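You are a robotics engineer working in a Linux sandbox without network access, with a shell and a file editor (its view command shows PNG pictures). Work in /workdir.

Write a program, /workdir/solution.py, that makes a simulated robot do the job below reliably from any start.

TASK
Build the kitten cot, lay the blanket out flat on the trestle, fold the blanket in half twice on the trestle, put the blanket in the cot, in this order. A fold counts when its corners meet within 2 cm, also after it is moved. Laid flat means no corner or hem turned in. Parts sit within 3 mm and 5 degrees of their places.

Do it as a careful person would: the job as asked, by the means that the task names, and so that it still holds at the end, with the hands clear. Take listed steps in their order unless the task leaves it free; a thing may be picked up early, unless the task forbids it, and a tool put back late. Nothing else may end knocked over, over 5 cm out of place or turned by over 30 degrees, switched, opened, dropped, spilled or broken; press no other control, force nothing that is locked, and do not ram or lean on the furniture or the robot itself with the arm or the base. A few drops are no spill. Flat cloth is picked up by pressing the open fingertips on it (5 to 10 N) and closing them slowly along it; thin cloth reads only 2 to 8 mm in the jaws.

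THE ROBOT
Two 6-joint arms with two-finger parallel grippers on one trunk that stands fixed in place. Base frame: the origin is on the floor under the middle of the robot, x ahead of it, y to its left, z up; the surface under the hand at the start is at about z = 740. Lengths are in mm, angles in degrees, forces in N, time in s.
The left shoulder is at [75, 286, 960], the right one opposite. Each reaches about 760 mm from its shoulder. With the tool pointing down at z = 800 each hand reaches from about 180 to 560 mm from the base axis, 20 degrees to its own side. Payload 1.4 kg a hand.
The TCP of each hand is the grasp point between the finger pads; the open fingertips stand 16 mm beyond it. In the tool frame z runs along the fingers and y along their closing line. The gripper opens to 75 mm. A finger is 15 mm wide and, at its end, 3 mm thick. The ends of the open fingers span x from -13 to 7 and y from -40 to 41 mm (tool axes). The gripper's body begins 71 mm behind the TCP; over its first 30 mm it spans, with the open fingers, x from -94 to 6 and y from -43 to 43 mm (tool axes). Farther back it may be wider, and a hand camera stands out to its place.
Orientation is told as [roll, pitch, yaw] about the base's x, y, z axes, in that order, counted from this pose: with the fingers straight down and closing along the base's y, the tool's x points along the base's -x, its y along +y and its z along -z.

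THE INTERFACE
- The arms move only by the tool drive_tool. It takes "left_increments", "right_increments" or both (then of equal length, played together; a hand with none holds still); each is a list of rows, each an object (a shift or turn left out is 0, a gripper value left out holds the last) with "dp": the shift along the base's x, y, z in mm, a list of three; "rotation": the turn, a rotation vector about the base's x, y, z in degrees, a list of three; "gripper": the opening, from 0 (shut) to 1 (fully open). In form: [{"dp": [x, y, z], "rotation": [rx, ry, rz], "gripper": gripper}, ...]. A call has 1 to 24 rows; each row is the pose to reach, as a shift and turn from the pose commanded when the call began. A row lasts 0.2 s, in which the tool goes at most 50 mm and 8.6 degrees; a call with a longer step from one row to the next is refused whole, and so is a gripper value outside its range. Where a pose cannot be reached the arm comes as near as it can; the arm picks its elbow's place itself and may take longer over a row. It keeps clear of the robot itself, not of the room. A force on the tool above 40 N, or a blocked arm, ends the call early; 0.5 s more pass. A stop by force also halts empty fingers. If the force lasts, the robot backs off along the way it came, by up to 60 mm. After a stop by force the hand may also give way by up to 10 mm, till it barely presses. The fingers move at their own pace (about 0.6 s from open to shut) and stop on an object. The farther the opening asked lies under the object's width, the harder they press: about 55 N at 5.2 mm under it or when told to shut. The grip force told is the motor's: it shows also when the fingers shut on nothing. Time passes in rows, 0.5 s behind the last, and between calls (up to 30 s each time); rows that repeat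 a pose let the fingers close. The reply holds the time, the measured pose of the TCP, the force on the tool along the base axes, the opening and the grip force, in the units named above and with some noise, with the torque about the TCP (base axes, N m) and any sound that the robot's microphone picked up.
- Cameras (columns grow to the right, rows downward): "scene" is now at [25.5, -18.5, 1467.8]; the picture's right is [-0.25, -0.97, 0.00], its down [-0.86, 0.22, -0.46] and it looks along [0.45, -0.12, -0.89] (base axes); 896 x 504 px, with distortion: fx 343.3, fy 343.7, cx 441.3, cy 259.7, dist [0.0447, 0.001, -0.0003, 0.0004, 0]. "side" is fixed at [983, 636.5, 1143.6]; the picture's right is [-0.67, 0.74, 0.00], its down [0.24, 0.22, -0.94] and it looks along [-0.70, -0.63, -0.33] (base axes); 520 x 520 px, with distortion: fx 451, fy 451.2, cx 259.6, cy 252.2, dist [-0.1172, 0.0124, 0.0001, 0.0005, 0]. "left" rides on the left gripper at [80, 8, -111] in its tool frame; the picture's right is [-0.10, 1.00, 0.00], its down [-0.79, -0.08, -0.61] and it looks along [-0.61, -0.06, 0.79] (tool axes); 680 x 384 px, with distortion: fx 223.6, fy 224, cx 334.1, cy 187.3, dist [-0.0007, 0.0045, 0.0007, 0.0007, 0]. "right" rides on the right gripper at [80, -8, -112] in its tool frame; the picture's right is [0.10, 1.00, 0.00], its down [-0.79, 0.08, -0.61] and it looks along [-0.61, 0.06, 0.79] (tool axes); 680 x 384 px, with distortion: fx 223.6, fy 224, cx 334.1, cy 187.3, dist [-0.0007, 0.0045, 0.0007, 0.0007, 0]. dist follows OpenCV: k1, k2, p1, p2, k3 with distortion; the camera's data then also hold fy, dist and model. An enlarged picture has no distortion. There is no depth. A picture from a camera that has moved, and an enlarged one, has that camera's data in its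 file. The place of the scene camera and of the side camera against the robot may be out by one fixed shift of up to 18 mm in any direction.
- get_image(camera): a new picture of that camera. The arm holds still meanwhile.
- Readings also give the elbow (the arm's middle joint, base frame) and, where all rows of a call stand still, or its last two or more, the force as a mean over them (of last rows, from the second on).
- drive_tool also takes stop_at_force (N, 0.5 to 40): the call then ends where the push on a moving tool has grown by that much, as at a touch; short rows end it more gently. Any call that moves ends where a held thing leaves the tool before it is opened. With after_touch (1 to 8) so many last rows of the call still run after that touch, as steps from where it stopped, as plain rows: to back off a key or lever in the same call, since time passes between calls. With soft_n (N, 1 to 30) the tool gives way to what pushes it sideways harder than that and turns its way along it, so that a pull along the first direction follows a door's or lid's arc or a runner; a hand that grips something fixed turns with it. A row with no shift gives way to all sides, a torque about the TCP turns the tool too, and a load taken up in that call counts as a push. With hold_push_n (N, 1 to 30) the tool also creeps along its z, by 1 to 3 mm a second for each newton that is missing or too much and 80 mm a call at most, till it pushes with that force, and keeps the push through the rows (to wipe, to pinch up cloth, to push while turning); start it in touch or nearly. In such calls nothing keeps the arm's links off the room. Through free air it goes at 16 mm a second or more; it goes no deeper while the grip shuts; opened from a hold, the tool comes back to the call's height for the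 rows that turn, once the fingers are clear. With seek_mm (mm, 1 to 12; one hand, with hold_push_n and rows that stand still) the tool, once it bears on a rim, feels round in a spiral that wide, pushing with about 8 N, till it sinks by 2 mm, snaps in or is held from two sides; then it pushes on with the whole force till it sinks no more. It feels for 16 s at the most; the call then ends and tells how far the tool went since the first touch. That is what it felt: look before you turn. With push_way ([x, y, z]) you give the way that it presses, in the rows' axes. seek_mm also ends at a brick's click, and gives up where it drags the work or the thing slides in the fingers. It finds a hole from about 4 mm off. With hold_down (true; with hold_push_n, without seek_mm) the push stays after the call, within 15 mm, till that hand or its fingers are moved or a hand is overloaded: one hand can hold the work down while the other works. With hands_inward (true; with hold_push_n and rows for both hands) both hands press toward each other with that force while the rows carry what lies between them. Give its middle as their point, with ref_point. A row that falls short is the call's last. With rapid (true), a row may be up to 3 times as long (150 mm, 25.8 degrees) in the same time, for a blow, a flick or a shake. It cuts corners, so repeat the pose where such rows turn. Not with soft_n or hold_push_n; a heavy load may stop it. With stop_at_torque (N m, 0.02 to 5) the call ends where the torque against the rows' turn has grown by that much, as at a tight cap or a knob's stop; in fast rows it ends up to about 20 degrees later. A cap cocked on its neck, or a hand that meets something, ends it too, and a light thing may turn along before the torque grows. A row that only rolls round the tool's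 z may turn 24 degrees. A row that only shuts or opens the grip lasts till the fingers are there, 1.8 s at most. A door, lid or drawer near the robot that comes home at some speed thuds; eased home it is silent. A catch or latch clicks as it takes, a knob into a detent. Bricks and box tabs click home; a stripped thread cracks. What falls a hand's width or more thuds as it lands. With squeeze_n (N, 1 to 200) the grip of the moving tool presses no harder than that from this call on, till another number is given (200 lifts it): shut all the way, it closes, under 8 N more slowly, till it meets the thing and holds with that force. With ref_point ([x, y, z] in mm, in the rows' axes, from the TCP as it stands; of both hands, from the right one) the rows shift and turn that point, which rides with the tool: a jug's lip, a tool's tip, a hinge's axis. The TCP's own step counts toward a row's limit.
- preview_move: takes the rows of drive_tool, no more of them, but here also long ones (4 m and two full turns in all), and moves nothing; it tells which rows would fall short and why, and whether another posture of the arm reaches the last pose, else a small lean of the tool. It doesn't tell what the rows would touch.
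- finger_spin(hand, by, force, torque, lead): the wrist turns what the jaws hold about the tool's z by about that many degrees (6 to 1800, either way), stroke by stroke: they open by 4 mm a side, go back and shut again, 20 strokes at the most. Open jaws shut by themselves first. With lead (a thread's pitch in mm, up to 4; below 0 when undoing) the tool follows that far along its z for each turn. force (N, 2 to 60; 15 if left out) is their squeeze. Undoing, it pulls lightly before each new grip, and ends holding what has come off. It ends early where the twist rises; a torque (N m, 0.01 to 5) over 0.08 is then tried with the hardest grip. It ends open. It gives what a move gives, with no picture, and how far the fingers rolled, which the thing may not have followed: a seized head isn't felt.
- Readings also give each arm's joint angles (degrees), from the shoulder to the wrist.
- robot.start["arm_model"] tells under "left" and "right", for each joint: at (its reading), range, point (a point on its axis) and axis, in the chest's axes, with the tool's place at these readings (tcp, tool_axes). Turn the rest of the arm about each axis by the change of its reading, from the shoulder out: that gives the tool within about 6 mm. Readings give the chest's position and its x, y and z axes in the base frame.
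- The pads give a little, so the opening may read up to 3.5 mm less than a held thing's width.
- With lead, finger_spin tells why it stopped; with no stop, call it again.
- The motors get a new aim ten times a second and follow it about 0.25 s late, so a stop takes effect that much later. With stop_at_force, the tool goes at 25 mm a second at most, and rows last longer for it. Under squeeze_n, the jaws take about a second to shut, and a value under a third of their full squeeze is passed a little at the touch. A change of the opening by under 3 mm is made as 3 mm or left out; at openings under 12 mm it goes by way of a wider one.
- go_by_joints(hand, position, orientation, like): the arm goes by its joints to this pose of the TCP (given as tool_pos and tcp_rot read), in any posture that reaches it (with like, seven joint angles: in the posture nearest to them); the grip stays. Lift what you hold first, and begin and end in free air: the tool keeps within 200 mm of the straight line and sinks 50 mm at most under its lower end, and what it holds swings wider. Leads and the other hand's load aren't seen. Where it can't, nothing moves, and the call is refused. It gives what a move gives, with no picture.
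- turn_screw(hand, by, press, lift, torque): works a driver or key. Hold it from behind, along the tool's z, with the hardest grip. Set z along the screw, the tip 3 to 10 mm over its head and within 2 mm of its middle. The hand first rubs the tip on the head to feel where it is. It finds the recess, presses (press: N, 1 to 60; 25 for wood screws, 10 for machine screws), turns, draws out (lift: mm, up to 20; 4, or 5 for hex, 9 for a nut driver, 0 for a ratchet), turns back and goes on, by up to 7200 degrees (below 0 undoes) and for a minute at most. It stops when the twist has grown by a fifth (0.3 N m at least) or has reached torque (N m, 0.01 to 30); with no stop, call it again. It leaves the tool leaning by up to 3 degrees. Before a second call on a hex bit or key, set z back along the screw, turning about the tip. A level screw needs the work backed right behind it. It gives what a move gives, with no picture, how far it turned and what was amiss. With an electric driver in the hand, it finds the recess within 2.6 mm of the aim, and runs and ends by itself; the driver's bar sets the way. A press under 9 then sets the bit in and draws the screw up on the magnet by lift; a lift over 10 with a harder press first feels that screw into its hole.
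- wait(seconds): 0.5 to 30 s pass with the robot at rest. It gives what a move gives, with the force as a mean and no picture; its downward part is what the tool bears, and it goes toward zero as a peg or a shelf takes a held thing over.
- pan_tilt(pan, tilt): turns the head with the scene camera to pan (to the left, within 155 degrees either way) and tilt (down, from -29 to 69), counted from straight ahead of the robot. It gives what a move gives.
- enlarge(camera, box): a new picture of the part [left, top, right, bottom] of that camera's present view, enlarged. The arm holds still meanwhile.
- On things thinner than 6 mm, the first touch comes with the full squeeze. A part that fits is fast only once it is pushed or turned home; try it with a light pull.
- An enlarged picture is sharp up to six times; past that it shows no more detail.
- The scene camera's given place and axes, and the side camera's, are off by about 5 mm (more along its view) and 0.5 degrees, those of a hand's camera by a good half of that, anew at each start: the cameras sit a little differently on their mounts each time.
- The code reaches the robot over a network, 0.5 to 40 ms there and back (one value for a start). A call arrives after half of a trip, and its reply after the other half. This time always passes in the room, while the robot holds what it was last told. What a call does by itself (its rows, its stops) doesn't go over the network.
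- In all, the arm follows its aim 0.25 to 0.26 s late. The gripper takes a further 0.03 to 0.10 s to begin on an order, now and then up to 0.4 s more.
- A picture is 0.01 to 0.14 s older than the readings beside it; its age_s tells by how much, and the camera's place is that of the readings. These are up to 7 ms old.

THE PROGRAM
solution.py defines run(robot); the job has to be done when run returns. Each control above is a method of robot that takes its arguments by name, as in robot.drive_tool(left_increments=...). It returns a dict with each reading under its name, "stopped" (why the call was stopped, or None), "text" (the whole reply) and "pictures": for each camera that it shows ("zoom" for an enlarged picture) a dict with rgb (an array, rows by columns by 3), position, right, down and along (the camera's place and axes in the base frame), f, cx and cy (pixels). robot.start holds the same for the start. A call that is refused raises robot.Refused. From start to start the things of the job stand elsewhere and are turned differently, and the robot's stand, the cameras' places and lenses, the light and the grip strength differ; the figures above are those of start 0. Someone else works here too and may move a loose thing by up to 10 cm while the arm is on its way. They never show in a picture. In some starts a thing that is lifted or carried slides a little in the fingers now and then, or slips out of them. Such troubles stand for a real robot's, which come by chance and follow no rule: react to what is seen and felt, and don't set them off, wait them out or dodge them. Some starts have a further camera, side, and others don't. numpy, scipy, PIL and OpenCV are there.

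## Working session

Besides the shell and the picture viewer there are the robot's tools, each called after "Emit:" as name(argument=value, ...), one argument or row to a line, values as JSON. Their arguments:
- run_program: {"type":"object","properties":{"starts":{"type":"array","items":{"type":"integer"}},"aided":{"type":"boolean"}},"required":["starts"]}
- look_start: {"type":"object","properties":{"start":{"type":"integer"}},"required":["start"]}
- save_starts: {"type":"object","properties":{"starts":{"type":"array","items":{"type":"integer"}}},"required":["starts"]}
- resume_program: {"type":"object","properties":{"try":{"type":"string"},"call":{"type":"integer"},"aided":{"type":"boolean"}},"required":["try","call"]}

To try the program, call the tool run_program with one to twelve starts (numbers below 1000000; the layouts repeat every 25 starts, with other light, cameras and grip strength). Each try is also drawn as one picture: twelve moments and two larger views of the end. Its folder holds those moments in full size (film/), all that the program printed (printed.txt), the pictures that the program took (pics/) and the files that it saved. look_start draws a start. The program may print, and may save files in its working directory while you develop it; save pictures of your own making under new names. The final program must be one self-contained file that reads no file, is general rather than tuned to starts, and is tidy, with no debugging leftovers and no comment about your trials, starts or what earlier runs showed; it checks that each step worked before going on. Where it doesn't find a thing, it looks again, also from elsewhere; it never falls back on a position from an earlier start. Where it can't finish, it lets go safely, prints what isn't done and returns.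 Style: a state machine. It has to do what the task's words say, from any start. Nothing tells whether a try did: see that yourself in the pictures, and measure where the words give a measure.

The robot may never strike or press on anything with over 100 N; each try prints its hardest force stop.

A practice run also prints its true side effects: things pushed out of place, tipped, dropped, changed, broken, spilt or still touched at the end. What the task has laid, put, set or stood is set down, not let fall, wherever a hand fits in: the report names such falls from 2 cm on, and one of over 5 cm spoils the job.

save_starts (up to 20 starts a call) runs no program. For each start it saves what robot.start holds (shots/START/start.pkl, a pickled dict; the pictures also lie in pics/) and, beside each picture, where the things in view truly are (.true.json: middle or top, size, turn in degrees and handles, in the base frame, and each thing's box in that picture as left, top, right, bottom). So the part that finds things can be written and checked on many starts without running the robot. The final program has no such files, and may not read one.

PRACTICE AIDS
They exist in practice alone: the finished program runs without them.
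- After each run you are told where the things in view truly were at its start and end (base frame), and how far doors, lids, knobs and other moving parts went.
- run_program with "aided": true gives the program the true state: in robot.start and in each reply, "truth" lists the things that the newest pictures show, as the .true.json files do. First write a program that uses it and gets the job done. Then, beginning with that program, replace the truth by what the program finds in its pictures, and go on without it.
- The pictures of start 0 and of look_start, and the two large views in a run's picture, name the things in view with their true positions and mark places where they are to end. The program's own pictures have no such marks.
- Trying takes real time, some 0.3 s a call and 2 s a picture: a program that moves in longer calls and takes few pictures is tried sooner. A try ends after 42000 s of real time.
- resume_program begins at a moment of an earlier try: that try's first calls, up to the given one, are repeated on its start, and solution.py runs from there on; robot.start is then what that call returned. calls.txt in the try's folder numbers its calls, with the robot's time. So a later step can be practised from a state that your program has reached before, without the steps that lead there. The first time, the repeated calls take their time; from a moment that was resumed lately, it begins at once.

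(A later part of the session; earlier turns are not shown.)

```bash
cd /workdir; wc -l src/*.py; cat solution.py; cat dev/lib.py
```

```text
   207 src/a_base.py
   222 src/b_shapes.py
    79 src/c_room.py
   259 src/d_rig.py
   461 src/e_survey.py
   114 src/f_reach.py
   487 src/g_build.py
   388 src/h_cloth.py
   290 src/i_fold.py
   218 src/j_job.py
  2725 total
import sys; sys.path.insert(0,'/workdir/dev')
from lib import *
@guard
def run(robot):
    VERBOSE[0]=False; CAP[0]=640; VARY.update(TUCK_IN={'left':['edge','corner'],'rslant':[45,20]},SPREAD={'swing':[0,140]},FOLD_TWICE={'deep':[37,43]})
    Job.tidy_up=lambda j:State.INSPECT
    whole(robot,'MAKE_ROOM'); log('END')
import glob,json,os,sys,pickle,time
for _f in sorted(glob.glob('/workdir/src/*.py')):
    exec(compile(open(_f).read(),_f,'exec'))
from PIL import Image
np.set_printoptions(precision=1,suppress=True,linewidth=170)
def load(path):
    d=json.load(open(path[:-4]+'.json')); d['rgb']=np.array(Image.open(path).convert('RGB'))
    p=Picture(d); p.path=path; return p
def save(path,img): Image.fromarray(np.asarray(img).astype(np.uint8)).save(path)
def mosaic(imgs,cols,path='/tmp/m.png',w=None):
    imgs=[np.dstack([i]*3) if i.ndim==2 else i for i in imgs]
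    if w: imgs=[cv2.resize(i,(w,int(i.shape[0]*w/i.shape[1])),interpolation=cv2.INTER_AREA) for i in imgs]
    h=max(i.shape[0] for i in imgs);w=max(i.shape[1] for i in imgs);rows=-(-len(imgs)//cols)
    m=np.zeros((h*rows,w*cols,3),np.uint8)
    for k,i in enumerate(imgs): m[h*(k//cols):h*(k//cols)+i.shape[0],w*(k%cols):w*(k%cols)+i.shape[1]]=i
    save(path,m)
def label(img,t,at=(4,14)):
    cv2.putText(img,str(t),at,0,0.5,(0,0,0),3);cv2.putText(img,str(t),at,0,0.5,(255,255,0),1);return img
def truth(s):
    d={}
    for s2 in (s%25,s%25+25):
        for f in glob.glob(f'/workdir/shots/{s2}/pics/*.true.json'):
            for o in json.load(open(f))['things']: d[o['name']]=o
    return d
import re
def start_no(): return int(re.search(r'start(\d+)',os.getcwd()).group(1))
def log(*a):
    with open('log.txt','a') as f: f.write(' '.join(map(str,a))+'\n')
class Spy:
    """dev wrapper: logs every call and keeps truth"""
    def __init__(s,robot):
        s._r=robot; s.start=robot.start; s.Refused=robot.Refused; s.T={o['name']:o for o in robot.start.get('truth',[])}; s.n=0; s.t0=time.time()
        s.f=open('calls.pkl','wb'); SPY[0]=s; s.t=0; pickle.dump(robot.start,open('start.pkl','wb')); open('src.txt','w').write(''.join(open(f).read() for f in sorted(glob.glob('/workdir/src/*.py'))))
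    def __getattr__(s,name):
        def call(**k):
            r=getattr(s._r,name)(**k); s.n+=1; s.t=r.get('t',s.t)
            s.T.update({o['name']:o for o in r.get('truth',[])})
            pickle.dump((s.n,name,k,{a:b for a,b in r.items() if a!='pictures'},time.time()-s.t0),s.f); s.f.flush()
            extra=[l for l in r['text'].split('\n') if not re.match(r'(t:|left_|right_|chest|head pan|taken|\S+ joints allow|[\d.]+ times|stops so far)',l)]
            if extra or r['stopped']: log('   #',s.n,name,r.get('t'),extra)
            return r
        return call
def box(c,size,yaw=0):
    return np.array([np.array(c)+turn(EZ,yaw)@(np.array(s)*size/2) for s in itertools.product((-1,1),repeat=3)])
def calls(d):
    out=[];f=open(d+'/calls.pkl','rb')
    try:
        while True: out.append(pickle.load(f))
    except Exception: return out
def pic(d):
    p=Picture.__new__(Picture); p.__dict__=dict(d); p.rgb=p.rgb.astype(np.float32); return p
def draw(p,parts,pose,img=None,col=(255,255,0),covers=()):
    img=u8(p) if img is None else img
    for u in outline(p,parts,pose,covers)[1]: cv2.circle(img,tuple((u*16).astype(int)),12,col,-1,cv2.LINE_AA,4)
    return img

def u8(p): return np.clip(p.rgb,0,255).astype(np.uint8)
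SPY=[None]; _k=[0]
def fmt(x):
    if isinstance(x,(float,np.floating)): return f'{x:.2f}'
    return str(x)
def trace(*a,show=None,img=None,outline=None,hands=(),board=None,pose=None,keep=None,quiet=False,grips=None,stage=None,job=None,peek=None,tuck=None,flap=None,marked=None,keep_at=None,state=None):
    s=SPY[0]
    if quiet: return
    if s is None: print(*map(fmt,a)); return
    tag=''
    if keep is not None and KEEP[0]:
        pk=lambda p: {**p.__dict__,'rgb':u8(p)}
        pickle.dump(([pk(p) for p in keep[0]],*keep[1:],dict(s.T)),open(f'k{s.n:03d}.pkl','wb'))
    if board and s.T:
        if pose is None: s.get_image(camera='scene')
        if board in s.T:
            o=s.T[board]; c=s.T['kitten cot'] if 'kitten cot' in s.T else s.T['cot']; C=frame(turn(EZ,c['yaw']),at_height(c.get('centre',c.get('top')),740)); mid=(0,0,o['size'][2]/2)
            t=apply(inverse(C),o['centre'])
            if pose is None: a+=('TRUE',t-apply(SEATS[board],mid),wrap(o['yaw']-c['yaw']),o['tilt'])
            else: a+=('ERR',apply(pose,mid)-t,wrap(heading(pose[:3,0])-o['yaw']+c['yaw']))
    if outline is not None:
        img=show_outline(outline,s.T); pickle.dump((s.n,outline.points,s.T.get('blanket')),open(f'o{s.n:03d}.pkl','wb'))
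    if stage:
        c,f=stage; p=c.rig.close_up(np.array([e+turn(EZ,f.way)@v for e in f.ends.values() for v in block((50,-f.length/2-50),(-40,40),[0])]),0); C=np.array(s.T['blanket']['own_corners'],float)-c.off; A=turn(EZ,f.way); tips={h:tip(c.rig.pose(h)) for h in HANDS}
        pickle.dump(({**p.__dict__,'rgb':u8(p)},C,f,tips,{h:c.rig.joints(h) for h in HANDS}),open(f's{s.n:03d}.pkl','wb')); i=lambda v:np.round(v).astype(int).tolist()
        for h in HANDS:
            near=C[np.abs((C-f.ends[h])@A[:,1])<90]; near=near[np.argsort(near[:,2])]
            a+=(h[0],'tip',i((tips[h]-f.ends[h])@A),'off',i((tips[h]-tip(c.rig.goal[h]))@A),'z',c.rig.goal[h][:3,2]@A,'C',i((near-f.ends[h])@A))
        img=cv2.resize(u8(p),(p.size[0]*400//p.size[1],400),interpolation=cv2.INTER_AREA)
    if job:
        j,st=job; c=j.cloth; FOLDER[0]=j.folder; tag={'FOLD_ONCE':'FLAT','FOLD_TWICE':'1','DRAW_COT_NEAR':'2','CHECK_BED':'COT','WITHDRAW':'COT'}.get(st.name)
        if tag and not j.setbacks[st]:
            try: fold_state(c,c.look(apply(j.scene.cot,COT_RIM)) if tag=='COT' else j.outline,tag)
            except Exception as e: why(e)
        tag=''; checkpoint(j.rig,j,st)
        if st.name in VARY: vary(VARY[st.name])
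        if st.name in HALT or s.t>CAP[0]+200 and st.name!='CHECK_BED' or s.t>CAP[0] and st.name in('SPREAD','PASS_BOARD','FETCH_BOARD'): raise SystemError('halt')
    if peek and PEEK:
        c,nips=peek; rig=c.rig
        while rig.queue: rig._send({})
        h=PEEK[0]; n=nips[h]; PEEK[1].append(np.concatenate([cv2.resize(u8(rig.close_up(n.point+block((-45,55),(-65,65),[15]),0)),(360,280),interpolation=cv2.INTER_AREA),cv2.resize(np.asarray(s.enlarge(camera=h,box=[250,130,430,270])['pictures']['zoom']['rgb']).astype(np.uint8),(360,280))])); C=np.array(s.T['blanket']['own_corners'],float)[c.ids][[1,0,3,2]]; A=turn(EZ,n.closing)
        a=(a[0],rig.gap(h),'tips',((apply(rig.pose(h),TIP+np.outer((-.5,.5),EY)*rig.gap(h))-n.point)@A).round().astype(int).tolist(),'C',((C-n.point)@A).astype(int).tolist())
    if flap:
        f,h,o,hold=flap; A=turn(EZ,f.way); L=(o.points-hold)@A; sd=f.sides[h]; bare=sample(colour_masks(o.picture)['green'].astype(np.float32),o.picture.pixels(o.points+6*o.outward))>.5; ok=bare&(o.outward@A[:,1]*sd>.8)
        a+=('tip',((hold-f.starts[h])@A).round().astype(int).tolist(),'hem',[int(np.median(L[m,1])*sd) if m.any() else None for r in (50,90,130) for m in [ok&(abs(L[:,0]-r)<15)]])
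    if tuck:
        c=tuck; at=(tip(c.rig.pose('left'))+tip(c.rig.pose('right')))/2; at=at_height(at,(at[2]+760)/2); img=cv2.resize(u8(c.rig.close_up(at+block((-190,190),(-190,190),[0]),0)),(460,400),interpolation=cv2.INTER_AREA)
        if 'side' in s.start['pictures'] and VERBOSE[0]: img=np.concatenate([img,side_view(at,230,200,(460,400))])
        C=np.array(s.T['blanket']['own_corners'],float)[c.ids][[1,0,3,2]]; a+=((C-at_height(C[0],740)).astype(int).tolist(),'max',int(max(norm((p-q)[:2]) for p in C for q in C)),'span',c.span(),norm(tip(c.rig.goal['left'])-tip(c.rig.goal['right'])),[c.rig.gap(h) for h in HANDS])
    if marked:
        p,pts=marked; im=u8(p); [cv2.circle(im,tuple(u.astype(int)),1,(255,255,0),-1) for u in p.pixels(pts)]; im=cv2.resize(im,(im.shape[1]*400//im.shape[0],400),interpolation=cv2.INTER_AREA); img=im if img is None else np.concatenate([img,im],1)
    if grips:
        rig,nips=grips; ims=[cv2.resize(np.asarray(s.enlarge(camera=h,box=[250,130,430,270])['pictures']['zoom']['rgb']).astype(np.uint8),(360,280)) for h in nips]; img=np.concatenate(ims,1)
        if 'blanket' in s.T:
            C=np.array(s.T['blanket']['own_corners'])
            for h,n in nips.items():
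                d=C-tip(rig.pose(h)); d=d[np.argsort(norm(d))]; d=d[norm(d)<max(norm(d[0])+1,70)]; a+=('CORNER',(d@turn(EZ,n.closing+180*(n.back<0))).astype(int).tolist())
    if hands and VERBOSE[0]:
        ims=[np.asarray(s.get_image(camera=h)['pictures'][h]['rgb']).astype(np.uint8) for h in hands if h in s.start['pictures']]
        ims=[cv2.resize(i[120:384,190:490],(575,506),interpolation=cv2.INTER_CUBIC) if i.shape[0]==384 else cv2.resize(i,(506,506)) if i.shape[0]==520 else cv2.resize(i[:,150:750],(600,506)) for i in ims]
        img=np.concatenate(ims,1)
    if (outline is not None or hands) and 'blanket' in s.T: a=a+('TRUE',np.array(s.T['blanket']['own_corners']).astype(int).tolist(),s.T['blanket'].get('lies_open'))
    if state:
        c=state[0]; c.rig.close_up(apply(c.scene.cot,COT_RIM),0); C=np.array(s.T['blanket']['own_corners'],float)[c.ids][[1,0,3,2]]; v=c.scene.cot[:3,1]*np.sign(c.scene.cot[0,1]); A=np.array([np.cross(v,EZ),v,EZ]).T
        log('FOLD'+state[1],*((C[1:]-at_height(C[0],740))@A).round().astype(int).tolist(),'max',int(max(norm((p-q)[:2]) for p in C for q in C)))
    if keep_at: checkpoint(keep_at[0].rig,*keep_at)
    if show is not None or img is not None:
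        _k[0]+=1; tag=f'd{_k[0]:03d}_{a[0]}.jpg'.replace(' ','_'); Image.fromarray(draw(*show) if img is None else img).save(tag,quality=88)
    log(f'[{s.n} t={s.t} r={time.time()-s.t0:.0f}]',*map(fmt,a),tag)
def show_outline(o,T=None,marks=()):
    p=o.picture; im=u8(p)
    for u in p.pixels(o.points[::2]): cv2.circle(im,tuple((u*16).astype(int)),10,(255,255,0),-1,cv2.LINE_AA,4)
    for t in o.tips():
        u=p.pixels(t.point); cv2.circle(im,tuple(u.astype(int)),5,(0,255,255),1); label(im,f'{t.score:.2f}',tuple(p.pixels(t.point-22*toward(t.inward)).astype(int)-(14,-4)))
    if T is not None and 'blanket' in T:
        for i,c in enumerate(T['blanket']['own_corners']):
            u=p.pixels(c).astype(int); cv2.drawMarker(im,tuple(u),(255,255,255),cv2.MARKER_CROSS,12,1); cv2.putText(im,str(i),tuple(u+(5,-5)),0,0.7,(255,255,255),2)
    for m in marks: cv2.drawMarker(im,tuple(p.pixels(m).astype(int)),(0,0,255),cv2.MARKER_TILTED_CROSS,10,2)
    return im

VERBOSE=[True]; KEEP=[False]
import traceback
def guard(f):
    def run(robot):
        globals()["print"]=log
        try: f(Spy(robot))
        except Exception as e:
            tb=traceback.extract_tb(e.__traceback__); log('EXC',repr(e)[:300],[(t.name,t.lineno) for t in tb[1:]])
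    return run
class Ideal:
    """offline robot: goes exactly where told"""
    class Refused(Exception): pass
    def __init__(s,pan=-4):
        s.P={h:rest_pose(h,2) for h in HANDS}; s.G={h:75. for h in HANDS}; s.t=0; s.rows=[]
        a=turn(EZ,pan)@turn(EY,55)
        s.start=s.r(); s.start['pictures']={'scene':dict(rgb=np.zeros((504,896,3)),position=[27,-3,1468],right=-a[:,1],down=-a[:,2],along=a[:,0],f=343,cx=448,cy=252)}
        for h in HANDS:
            R=s.P[h][:3,:3]; sd=SIDE[h]; s.start['pictures'][h]=dict(rgb=np.zeros((384,680,3)),position=apply(s.P[h],(80,8*sd,-111)),right=R@[-.1*sd,1,0],down=R@[-.79,-.08*sd,-.61],along=R@[-.61,-.06*sd,.79],f=224,cx=340,cy=192)
    def r(s):
        d={'stopped':None,'t':s.t,'text':''}
        for h in HANDS:
            d[h+'_tool_pos']=s.P[h][:3,3].copy(); d[h+'_tcp_rot']=Rotation.from_matrix(s.P[h][:3,:3]@DOWN).as_euler('xyz',True); d[h+'_finger_gap']=max(s.G[h],8); d[h+'_contact_force']=[0,0,0]
        return d
    def drive_tool(s,**k):
        for h in HANDS:
            if h+'_increments' in k:
                rows=k[h+'_increments']; P=s.P[h]; n=len(rows)
                for row in rows:
                    s.P[h]=frame(turn(row.get('rotation',[0,0,0]))@P[:3,:3],P[:3,3]+row['dp']); s.G[h]=row.get('gripper',s.G[h]/75)*75; s.rows.append((h,s.P[h]))
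        s.t+=0.2*n+0.5
        return s.r()
def offline(s):
    L=pickle.load(open('/workdir/dev/layouts.pkl','rb'))[s]
    g=Rig(Ideal(heading(L['table'][:3,0])-4)); sc=Scene(g)
    sc.table,sc.table_size,sc.cot,sc.rack,sc.leaflet=L['table'],np.array([740.,1380]),L['cot'],L['rack'],L['leaflet']
    sc.boards={n:sc.rack@RACK_SLOT[n] for n in BOARDS}; sc.expect_blanket(truth(s)['blanket']['corners'])
    return g,sc
def sub(f,a,b):
    f='/workdir/src/'+[x for x in os.listdir('/workdir/src') if x.startswith(f)][0]; s=open(f).read(); assert s.count(a)==1,(f,s.count(a),a); open(f,'w').write(s.replace(a,b))
def prepared(robot):
    """dev: survey, cached per start number"""
    g=Rig(robot); sc=Scene(g); f=f'/workdir/dev/cache/{start_no()}.pkl'
    if os.path.exists(f):
        d=pickle.load(open(f,'rb')); sc.__dict__.update(d['scene']); g.gains,g.correction=d['gains'],d['correction']
        for h in HANDS: g.calibration[h]=Calibration(h,d['cal'][h]); g.goal[h]=g.pose(h)
        sc.body=Boxes((shift(np.mean(list(d['cal'].values()),0)[:3]),p) for p in BODY)
        g.reading=robot.pan_tilt(pan=d['pan'],tilt=55); sc.rest(which=2); g.look()
    else:
        sc.survey(); pan=[c[2]['pan'] for c in calls('.') if c[1]=='pan_tilt'][-1]
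        pickle.dump(dict(scene={k:v for k,v in sc.__dict__.items() if k!='rig'},gains=g.gains,correction=g.correction,cal={h:g.calibration[h].values for h in HANDS},pan=pan),open(f,'wb'))
    return g,sc
def cut(f,a,b,new):
    f='/workdir/src/'+[x for x in os.listdir('/workdir/src') if x.startswith(f)][0]; s=open(f).read(); i=s.index(a); j=s.index(b,i) if b else len(s); open(f,'w').write(s[:i]+new+s[j:])

class Replay:
    """feeds a recorded try back to the program"""
    class Refused(Exception): pass
    def __init__(s,d,start):
        s.C=calls(d); s.files=sorted(f for f in glob.glob(d+'/pics/*.png') if not os.path.basename(f).startswith('000')); s.n=0; s.T={}
        s.files.sort(key=lambda f:int(os.path.basename(f).split('_')[0]))
        f=d+'/start.pkl'
        s.start=pickle.load(open(f if os.path.exists(f) else f'/workdir/shots/{start}/start.pkl','rb'))
    def __getattr__(s,name):
        def call(**k):
            if s.n>=len(s.C): raise EOFError
            c=s.C[s.n]; s.n+=1; assert c[1]==name,(s.n,c[1],name)
            r=dict(c[3]); s.T.update({o['name']:o for o in r.get('truth',[])})
            if name in ('enlarge','get_image'):
                f=s.files.pop(0); d=json.load(open(f[:-4]+'.json')); d['rgb']=np.array(Image.open(f).convert('RGB'))
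                r['pictures']={'zoom' if name=='enlarge' else k['camera']:d}
            return r
        return call
def checkpoint(g,*objs):
    r=g.robot; g.robot=None; rd=g.reading; g.reading={a:b for a,b in rd.items() if a!='pictures'}
    pickle.dump((g,)+objs,open(f'cp{r.n}.pkl','wb')); g.robot=r; log('checkpoint',r.n)
def restore(robot,path):
    o=pickle.load(open(path,'rb')); o[0].robot=robot; robot.start['pictures']={'scene':0,'left':0,'right':0,**pickle.load(open(os.path.dirname(path)+'/start.pkl','rb'))['pictures']}; return o

def why(e): log('TROUBLE',str(e)[:150],[(t.name,t.lineno) for t in traceback.extract_tb(e.__traceback__)[1:]])

VARY={}; _rng=np.random.default_rng()
def vary(VARY):
    d={}
    for k,v in VARY.items(): x=v[_rng.integers(len(v))]; d.update(zip(k.split(','),x) if ',' in k else {k:x})
    for k,x in d.items(): (Q if k in Q else P)[k]=x
    log('FOLDV',d)
def film(c,hand='right'):
    t=tip(c.rig.pose(hand)); m=(t+at_height(SPY[0].T['blanket']['centre'] if t[2]>1100 and t[1]>-250 else c.scene.cot[:3,3],770))/2
    p=c.rig.close_up(m+block((-190,190),(-190,190),[0]),0); return cv2.resize(u8(p),(p.size[0]*270//p.size[1],270),interpolation=cv2.INTER_AREA)

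HALT=[]; PEEK=[]; CAP=[1e9]
def side_view(at,w=170,h=80,size=(640,300)):
    s=SPY[0]; p=Picture(pickle.load(open(f'/workdir/shots/{start_no()}/start.pkl','rb'))['pictures']['side']); u=p.pixels(at); k=np.array([w,h])*p.focal[0]/norm(p.eye-at)
    return cv2.resize(np.asarray(s.enlarge(camera='side',box=[int(v) for v in np.clip(np.r_[u-k,u+k],0,520)])['pictures']['zoom']['rgb']).astype(np.uint8),size,interpolation=cv2.INTER_AREA)
def sheet(ims,cols=3):
    ims=ims+[ims[0]*0]*(-len(ims)%cols); trace('scoop',img=np.concatenate([np.concatenate(ims[i:i+cols],1) for i in range(0,len(ims),cols)],0))
def pop():
    L=open('/workdir/dev/queue.txt').read().strip().split('\n'); open('/workdir/dev/queue.txt','w').write('\n'.join(L[1:])); log('BEGIN',time.ctime(),L[0]); return L[0]
def fold_state(c,o,tag):
    """offsets from the bottom corner: along the long side outward, across outward, height"""
    C=np.array(SPY[0].T['blanket']['own_corners'],float); way=c.way() if tag!='COT' else heading(c.scene.cot[:3,1]*np.sign(c.scene.cot[0,1])); R=rectangle(o,way); sides=norm(np.roll(R,-1,0)-R).astype(int)
    u=unit(R[1]+R[0]-R[2]-R[3]); A=np.array([u,np.cross(EZ,u),EZ]).T; rel=lambda i,j:((C[c.ids[i]]-at_height(C[c.ids[j]],740))@A).round().astype(int).tolist()
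    if tag=='FLAT': c.ids=[int(np.argmin(norm(C-r))) for r in R]; D=(C[c.ids]-R)[:,:2]; c.off=np.r_[np.median(D,0),0]; log('FOLD0',sides,norm(D-np.median(D,0)).astype(int),C[c.ids,2].astype(int)-740,SPY[0].T['blanket']['lies_open']); return R
    if tag=='1': log('FOLD1',sides,'A',rel(3,2),'B',rel(0,1))
    else: log('FOLD'+tag,sides,rel(0,1),rel(3,1),rel(2,1),'max',int(max(norm((a-b)[:2]) for a in C for b in C)))
    ps=[c.rig.close_up(R[k]+block((-75,45),(-60,60),[10])+(0,15*s,0),0) for k,s in ((1,1),(2,-1))[:1+(tag=='1')]] if tag!='COT' else [c.rig.close_up(C.mean(0)+block((-60,60),(-60,60),[0]),0)]
    pickle.dump((tag,[{**p.__dict__,'rgb':u8(p)} for p in [o.picture]+ps],R,C[c.ids]),open(f'z{SPY[0].n:03d}.pkl','wb')); trace('zoom',img=np.concatenate([cv2.resize(u8(p),(500,500),interpolation=cv2.INTER_AREA) for p in ps],1))
    if FOLDER[0]:
        fo=FOLDER[0]; z0=TABLE_Z+COT_FLOOR*(tag=='COT'); rim=o.picture.raised(o.points,z0+(6 if tag=='1' else 18)); w=heading(A[:,1]); out=[]
        for h,sd,t in {'1':[('left',1,(.4,.4)),('right',-1,(.6,.6))],'2':[('right',-1,t) for t in((.3,.3),(0,.6),(.6,.6))],'COT':[('right',-1,t) for t in((0,.1),(0,.45),(.25,.45))]}[tag]:
            k=at_height(apex(rim,w+180+45*sd),z0+(5 if tag=='1' else 12))
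            try: p=fo.peer(h,k,A@(-sd*t[0],t[1],0)); out.append((sd,t,k,{**p.__dict__,'rgb':u8(p)}))
            except Trouble as e: why(e)
        pickle.dump((tag,out,w,C[c.ids]),open(f'p{SPY[0].n:03d}.pkl','wb'))
    return R
FOLDER=[None]
def whole(robot,first='FETCH_BOARD'):
    g,sc=prepared(robot); j=Job(robot); j.rig,j.scene,j.homes=g,sc,dict(cot=sc.cot,rack=sc.rack,leaflet=sc.leaflet); j.builder,j.cloth=Builder(g,sc),Cloth(g,sc); j.spreader,j.folder=Spreader(j.cloth),Folder(j.cloth)
    if first=='MAKE_ROOM': no_build()
    j.run(State[first]); return j
def again(robot,run,call):
    g,j,st=restore(robot,f'/workdir/runs/{run}_start{start_no()}/cp{call}.pkl'); j.begun[st]-=1; return j,st
class _Old(pickle.Unpickler):
    def find_class(s,m,n): return (lambda v:next(x for x in State if x.task==v[0])) if n=='State' else super().find_class(m,n)
def again(robot,run,call):
    d=f'/workdir/runs/{run}_start{start_no()}'; g,j,st=_Old(open(f'{d}/cp{call}.pkl','rb')).load(); g.robot=robot; robot.t=g.reading['t']; robot.n=call; open('start.pkl','wb').write(open(d+'/start.pkl','rb').read())
    robot.start['pictures']={'scene':0,'left':0,'right':0,**pickle.load(open(d+'/start.pkl','rb'))['pictures']}
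    j.begun={**dict.fromkeys(State,0),**j.begun}; j.setbacks={**dict.fromkeys(State,0),**j.setbacks}; j.begun[st]-=1
    if not isinstance(j.setbacks,dict): j.setbacks=dict.fromkeys(State,0); j.due=st; j.spreader.shortfall=15.
    return j,st
def try_tuck(robot,run,call,see=True,whole=False,**k):
    j,st=again(robot,run,call); [(Q if a in Q and not a.startswith('P') else P).update({a.lstrip('P'):b}) for a,b in k.items()]; c=j.cloth
    if see: PEEK[:]=['right',[]]
    if not whole:
        def stop(*a,**k): raise SystemError('halt')
        c.carry=stop
    try: j.tuck_in(); j.scene.rest(which=2); fold_state(c,c.look(),'COT')
    finally:
        if see: sheet(PEEK[1],5)

def no_build():
    global RIBS,RIB_GRASPS
    RIBS,RIB_GRASPS=12.,RACK_SLOT['footboard']@shift(0,0,50)@frame(turn(EX,12))@plate_grasps([0],[0],range(-50,51,10))@shift(-TIP)
    def f(sc): sc.boards={n:sc.rack@RACK_SLOT[n] for n in BOARDS}
    Scene.find_empty_rack=f
def shots(d):
    """call number -> (picture file, last arm reading, truth)"""
    files=sorted((f for f in glob.glob(d+'/pics/*.png') if not os.path.basename(f).startswith('000')),key=lambda f:int(os.path.basename(f).split('_')[0])); out={}; rd=None; T={}
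    for c in calls(d):
        T={**T,**{o['name']:o for o in c[3].get('truth',[])}}
        if 'left_tool_pos' in c[3]: rd=c[3]
        if c[1] in('enlarge','get_image'): out[c[0]]=(files.pop(0),rd,T,c[2]['camera'])
    return out
def job_at(d,call):
    n=max(k for k in (int(re.search(r'cp(\d+)',f)[1]) for f in glob.glob(d+'/cp*.pkl')) if k<=call); return _Old(open(f'{d}/cp{n}.pkl','rb')).load()[1]
class Still:
    """hands out recorded pictures"""
    def __init__(s,S,zoom=None,scene=None): s.S,s.z,s.s=S,zoom,scene
    def _p(s,n):
        f=s.S[n][0]; d=json.load(open(f[:-4]+'.json')); d['rgb']=np.array(Image.open(f).convert('RGB')); return d
    def enlarge(s,**k): return {'pictures':{'zoom':s._p(s.z)}}
    def get_image(s,**k): return {'pictures':{'scene':s._p(s.s)}}

def setq(k): [(P if a in P else Q).update({a:b}) for a,b in k.items()]
def mid(robot,run,call):
    d=f'/workdir/runs/{run}_start{start_no()}'; g,*o=_Old(open(f'{d}/cp{call}.pkl','rb')).load(); g.robot=robot; robot.t=g.reading['t']; robot.n=call; open('start.pkl','wb').write(open(d+'/start.pkl','rb').read())
    robot.start['pictures']={'scene':0,'left':0,'right':0,**pickle.load(open(d+'/start.pkl','rb'))['pictures']}; return o
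def try_lay(robot,run,call,**k):
    f,tr=mid(robot,run,call); setq(k); f.lay_in(tr); c=f.cloth; fold_state(c,c.look(apply(f.scene.cot,COT_RIM)),'COT')
def try_all(robot,run,call,**k):
    j,st=again(robot,run,call); setq(k); c=j.cloth; j.tuck_in(); fold_state(c,c.look(apply(j.scene.cot,COT_RIM)),'COT')
def try_leave(robot,run,call,**k):
    f,fo=mid(robot,run,call); setq(k); f.leave(fo); c=f.cloth; fold_state(c,c.look(),str(fo.layers))
def stroke(f,tr,hand,pts,closing=0,opening=60,pace=.3,sway=0,nod=0):
    """pts: (run from the held edge, outward from the middle, up from the floor)"""
    c,rig=f.cloth,f.rig; bed=tr.bed(f.scene.cot); side=tr.sides[hand]; way=heading(bed[:3,0]); o=np.ravel(opening)
    pts=[(*pts[0][:2],90)]+list(pts)+[(*pts[-1][:2],90)]
    path=c.plan({hand:[Station(apply(bed,(a,side*b,u)),way+closing*side,nod*side,(1,.5,2),pinching(nod*side),max(o),1,give=0,sway=sway*side) for a,b,u in pts]})[0][hand]
    rig.travel({hand:path[0]},f.scene.boxes('blanket'),{hand:o[0]}); rig.move({hand:path[1]},bias={hand:rig.sag([hand])[hand]+rig.lean(hand,-Q.get("push",4)*EZ)},pace=.5); log('at',apply(inverse(bed),tip(rig.pose(hand))))
    rig.move({hand:path[2:-1]},{hand:o},pace=pace,rows=5); log('to',apply(inverse(bed),tip(rig.pose(hand)))); rig.move({hand:path[-1]},pace=.5)
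def try_pat(robot,run,call,strokes,**k):
    f,tr=mid(robot,run,call); setq(k); f.lay_in(tr); c=f.cloth
    for s in strokes: stroke(f,tr,*s); fold_state(c,c.look(apply(f.scene.cot,COT_RIM)),'COT')
exec(compile(open('/workdir/dev/t2.py').read(),'t2','exec'))

Scene.body=Boxes((np.eye(4),p) for p in BODY)
```

```bash
cd /workdir; cat src/j_job.py
```

```text
# ---------------------------------------------------------------- the job

class State(enum.Enum):
    """The steps of the job in their order, each with the number of times that it may be begun."""

    SURVEY = "find the things", 3
    FETCH_BOARD = "take the boards from the rack", 10
    PASS_BOARD = "pass the boards from hand to hand", 16
    INSERT_BOARD = "slide the boards into the cot's posts", 10
    CHECK_BOARD = "check that the boards are seated", 10
    MAKE_ROOM = "make room for the blanket", 14
    SPREAD = "lay the blanket out flat", 40
    FOLD_ONCE = "fold the blanket in half", 24
    FOLD_TWICE = "fold the blanket in half again", 20
    DRAW_COT_NEAR = "draw the cot up to the blanket", 16
    TUCK_IN = "put the blanket in the cot", 10
    CHECK_BED = "check that the blanket lies folded in the cot", 14
    TIDY_UP = "slide the cot and the rack back", 4
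    INSPECT = "check how the blanket lies", 150
    WITHDRAW = "take the hands clear", 3
    DONE = "", 0

    def __init__(self, task, attempts):
        self.task, self.attempts = task, attempts


FOLDED = 205, 265
# How a step needs the blanket to lie: its size, and how far the sides and the corners may be from that.
NEEDS = {State.FOLD_ONCE: ((392, 515), 14, 13), State.FOLD_TWICE: ((200, 525), 30, 30),
         State.DRAW_COT_NEAR: (FOLDED, 40, 35), State.TUCK_IN: (FOLDED, 40, 35)}


class Job:
    """The state machine: each state has a method that does its step, checks it and names the next state."""

    def __init__(self, robot):
        self.rig = Rig(robot)
        self.scene = Scene(self.rig)
        self.builder, self.cloth = Builder(self.rig, self.scene), Cloth(self.rig, self.scene)
        self.spreader, self.folder = Spreader(self.cloth), Folder(self.cloth)
        self.begun, self.setbacks = dict.fromkeys(State, 0), dict.fromkeys(State, 0)
        self.homes = self.outline = self.due = None
        self.roomy = self.folded = False

    def run(self, state=State.SURVEY):
        while self.begun[state] < state.attempts:
            self.begun[state] += 1
            trace("STATE", state.name, job=(self, state))
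            try:
                following = getattr(self, state.name.lower())()
                self.setbacks[state], state = 0, following
            except Exception as trouble:
                print("Could not %s: %s." % (state.task, trouble))
                trace("", why(trouble), quiet=True)
                self.setbacks[state] += 1
                state = self.recover(state)
        if state is not State.DONE:
            self.give_up(state)

    def recover(self, state):
        """Gets the hands into a safe state after a setback, and names the state to go on from."""
        if state in (State.FETCH_BOARD, State.PASS_BOARD, State.INSERT_BOARD):
            self.builder.back_off()
            return State.PASS_BOARD if self.builder.holder else State.CHECK_BOARD if self.builder.placed else State.FETCH_BOARD
        if state in (State.MAKE_ROOM, State.DRAW_COT_NEAR, State.TIDY_UP):
            self.builder.back_off()
        if state in (State.SPREAD, State.FOLD_ONCE, State.FOLD_TWICE, State.TUCK_IN):
            self.cloth.put_down()
            return State.INSPECT
        return state

    def give_up(self, state):
            if self.builder.holder:
                self.builder.put_back(self.board())
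            self.scene.rest(which=2)
        steps = list(State)
        print("Not done: %s." % "; ".join(step.task for step in steps[steps.index(state):-1]))

    def board(self):
        return next(name for name in BOARDS if name not in self.scene.seated)

    def survey(self):
        self.scene.survey()
        self.homes = {name: getattr(self.scene, name) for name in ("cot", "rack", "leaflet")}
        return State.FETCH_BOARD

    def fetch_board(self):
        scene, name = self.scene, self.board()
        if self.setbacks[State.FETCH_BOARD]:
            scene.rest(which=2)
            scene.find_cot()
            self.rig.look()
            scene.seek_rack([other for other in BOARDS if other not in scene.seated])
        self.builder.bring_within_reach(name)
        self.builder.fetch(name)
        return State.PASS_BOARD

    def pass_board(self):
        if self.builder.can_insert(self.board()):
            return State.INSERT_BOARD
        self.builder.pass_on(self.board())
        return State.PASS_BOARD

    def insert_board(self):
        self.builder.insert(self.board())
        return State.CHECK_BOARD

    def check_board(self):
        self.builder.check_seat(self.board())
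        return State.FETCH_BOARD if len(self.scene.seated) < len(BOARDS) else State.MAKE_ROOM

    def make_room(self):
        """Slides the rack, the leaflet and the cot aside as far as the flat blanket needs it."""
        scene, cloth = self.scene, self.cloth
        aside = shift(-100 * scene.table[:3, 1]) @ self.homes["cot"]
        scene.find_cot()
        if scene.heap and scene.room(scene.heap[0][:3, 3], rack=None, leaflet=None) < 0:
            scene.heap = None
        cloth.choose_spot(cot=aside, rack=None, leaflet=nudge(self.homes["leaflet"], scene.table)[1])
        spot = Boxes([(cloth.spot, np.r_[HEM - 500 * EZ, HEM + 500 * EZ])])

        def crowded(cot):
            return max(min(45, spot.distance(apply(aside, COT_RIM)).min()) - spot.distance(apply(cot, COT_RIM)).min(), 0)

        if spot.distance(apply(scene.rack, RACK)).min() < 70 and self.setbacks[State.MAKE_ROOM] < 2:
            scene.find_empty_rack()
            places = np.concatenate([frame(turn(EZ, yaw) @ scene.rack[:3, :3], scene.places(15, 40)) for yaw in range(-30, 31, 15)])
            points = apply(places, RACK)
            costs = (np.maximum(120 - spot.distance(points).min(1), 0) + astray(places, scene.rack, RACK) / 4
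                     + 1e3 * ~(scene.on_table(points, 10) & (scene.room(points, rack=None) > 40) & (points[..., 0] > 230)).all(1))
            self.builder.slide_rack(places[np.argsort(costs)[:200]])
        if spot.distance(apply(scene.leaflet, FOOT_LINE)).min() < 40 and astray(scene.leaflet, self.homes["leaflet"], FOOT_LINE) < 10:
            self.builder.nudge_leaflet()
        for allowed in (8, 12, 20):
            if crowded(scene.cot) > allowed and self.setbacks[State.MAKE_ROOM] < 3:
                self.builder.drag_cot(lambda cot: crowded(cot) / 5 + astray(cot, self.homes["cot"]) / 60, 4000, 160)
        cloth.choose_spot()
        self.roomy, self.due = True, State.FOLD_ONCE
        return State.INSPECT

    def inspect(self):
        """Goes on to the step that is due if the blanket lies as that step needs it, or else lays it out anew."""
        self.outline, state = self.cloth.look(), self.due
        if state in NEEDS and self.setbacks[state] < 2 + (state is State.TUCK_IN) and self.scene.room(self.outline.points.mean(0)) > 60:
            size, *allowed = NEEDS[state]
            if np.less(misfit(self.outline, self.cloth.way(), size), allowed).all():
                return state
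        self.setbacks.update(dict.fromkeys(NEEDS, 0))
        return State.SPREAD if self.roomy else State.MAKE_ROOM

    def shape(self):
        return self.outline, rectangle(self.outline, self.cloth.way())

    def spread(self):
        afresh, self.folded, self.due = self.folded or self.setbacks[State.SPREAD] % 3 == 2, False, State.FOLD_ONCE
        self.spreader.spread(self.outline, afresh)
        return State.INSPECT

    def fold_once(self):
        self.folder.fold_once(*self.shape())
        self.folded, self.due = True, State.FOLD_TWICE
        return State.INSPECT

    def fold_twice(self):
        self.folder.fold_twice(*self.shape())
        self.due = State.DRAW_COT_NEAR
        return State.INSPECT

    def draw_cot_near(self):
        """Slides the folded blanket to where its corners can be scooped up, and the cot to where both hands reach into it."""
        scene, transfer, self.roomy = self.scene, Transfer(*self.shape()), False
        if norm(transfer.slide()) > 15 and scene.room(self.outline.points + transfer.slide()).min() > 10:
            self.folder.draw_near(transfer)
            return State.INSPECT
        scene.find_cot()
        places = np.concatenate([frame(turn(EZ, yaw) @ self.homes["cot"][:3, :3], scene.places(10, 150)) for yaw in range(-14, 8, 7)])
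        places = places[np.abs(transfer.corner[1] - places[:, 1, 3] - 250) < 45]
        places = places[self.builder.free_for_cot(places, 30)]
        self.builder.steer_cot(min(places, key=lambda cot: transfer.strain(cot) + astray(cot, scene.cot) / 100), 22)
        self.due = State.TUCK_IN
        return State.INSPECT

    def tuck_in(self):
        self.builder.spared = self.folder.tuck_in(Transfer(*self.shape()))
        return State.CHECK_BED

    def check_bed(self):
        """Checks that the blanket lies within the rails and is about as large as it was on the trestle."""
        outline = self.cloth.look(apply(self.scene.cot, COT_RIM))
        self.scene.find_cot()
        rim = apply(inverse(self.scene.cot), outline.picture.raised(outline.points, TABLE_Z + COT_FLOOR + 20))
        trace("bed", rim.min(0), rim.max(0), enclosed(rim) / np.prod(FOLDED))
        if (np.abs(rim[:, :2]) < (150, 175)).all() and 0.75 < enclosed(rim) / np.prod(FOLDED) < 1.1:
            return State.TIDY_UP
        return State.INSPECT

    def tidy_up(self):
        scene, homes = self.scene, self.homes
        scene.heap = None
        scene.find_cot()
        self.builder.steer_cot(homes["cot"], 25)
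        for allowed in (20, 30):
            if astray(scene.rack, homes["rack"], RACK) > allowed:
                scene.find_empty_rack()
                self.builder.slide_rack([homes["rack"]])
        return State.WITHDRAW

    def withdraw(self):
        self.scene.rest(which=2)
        return State.DONE


def run(robot):
    Job(robot).run()
```

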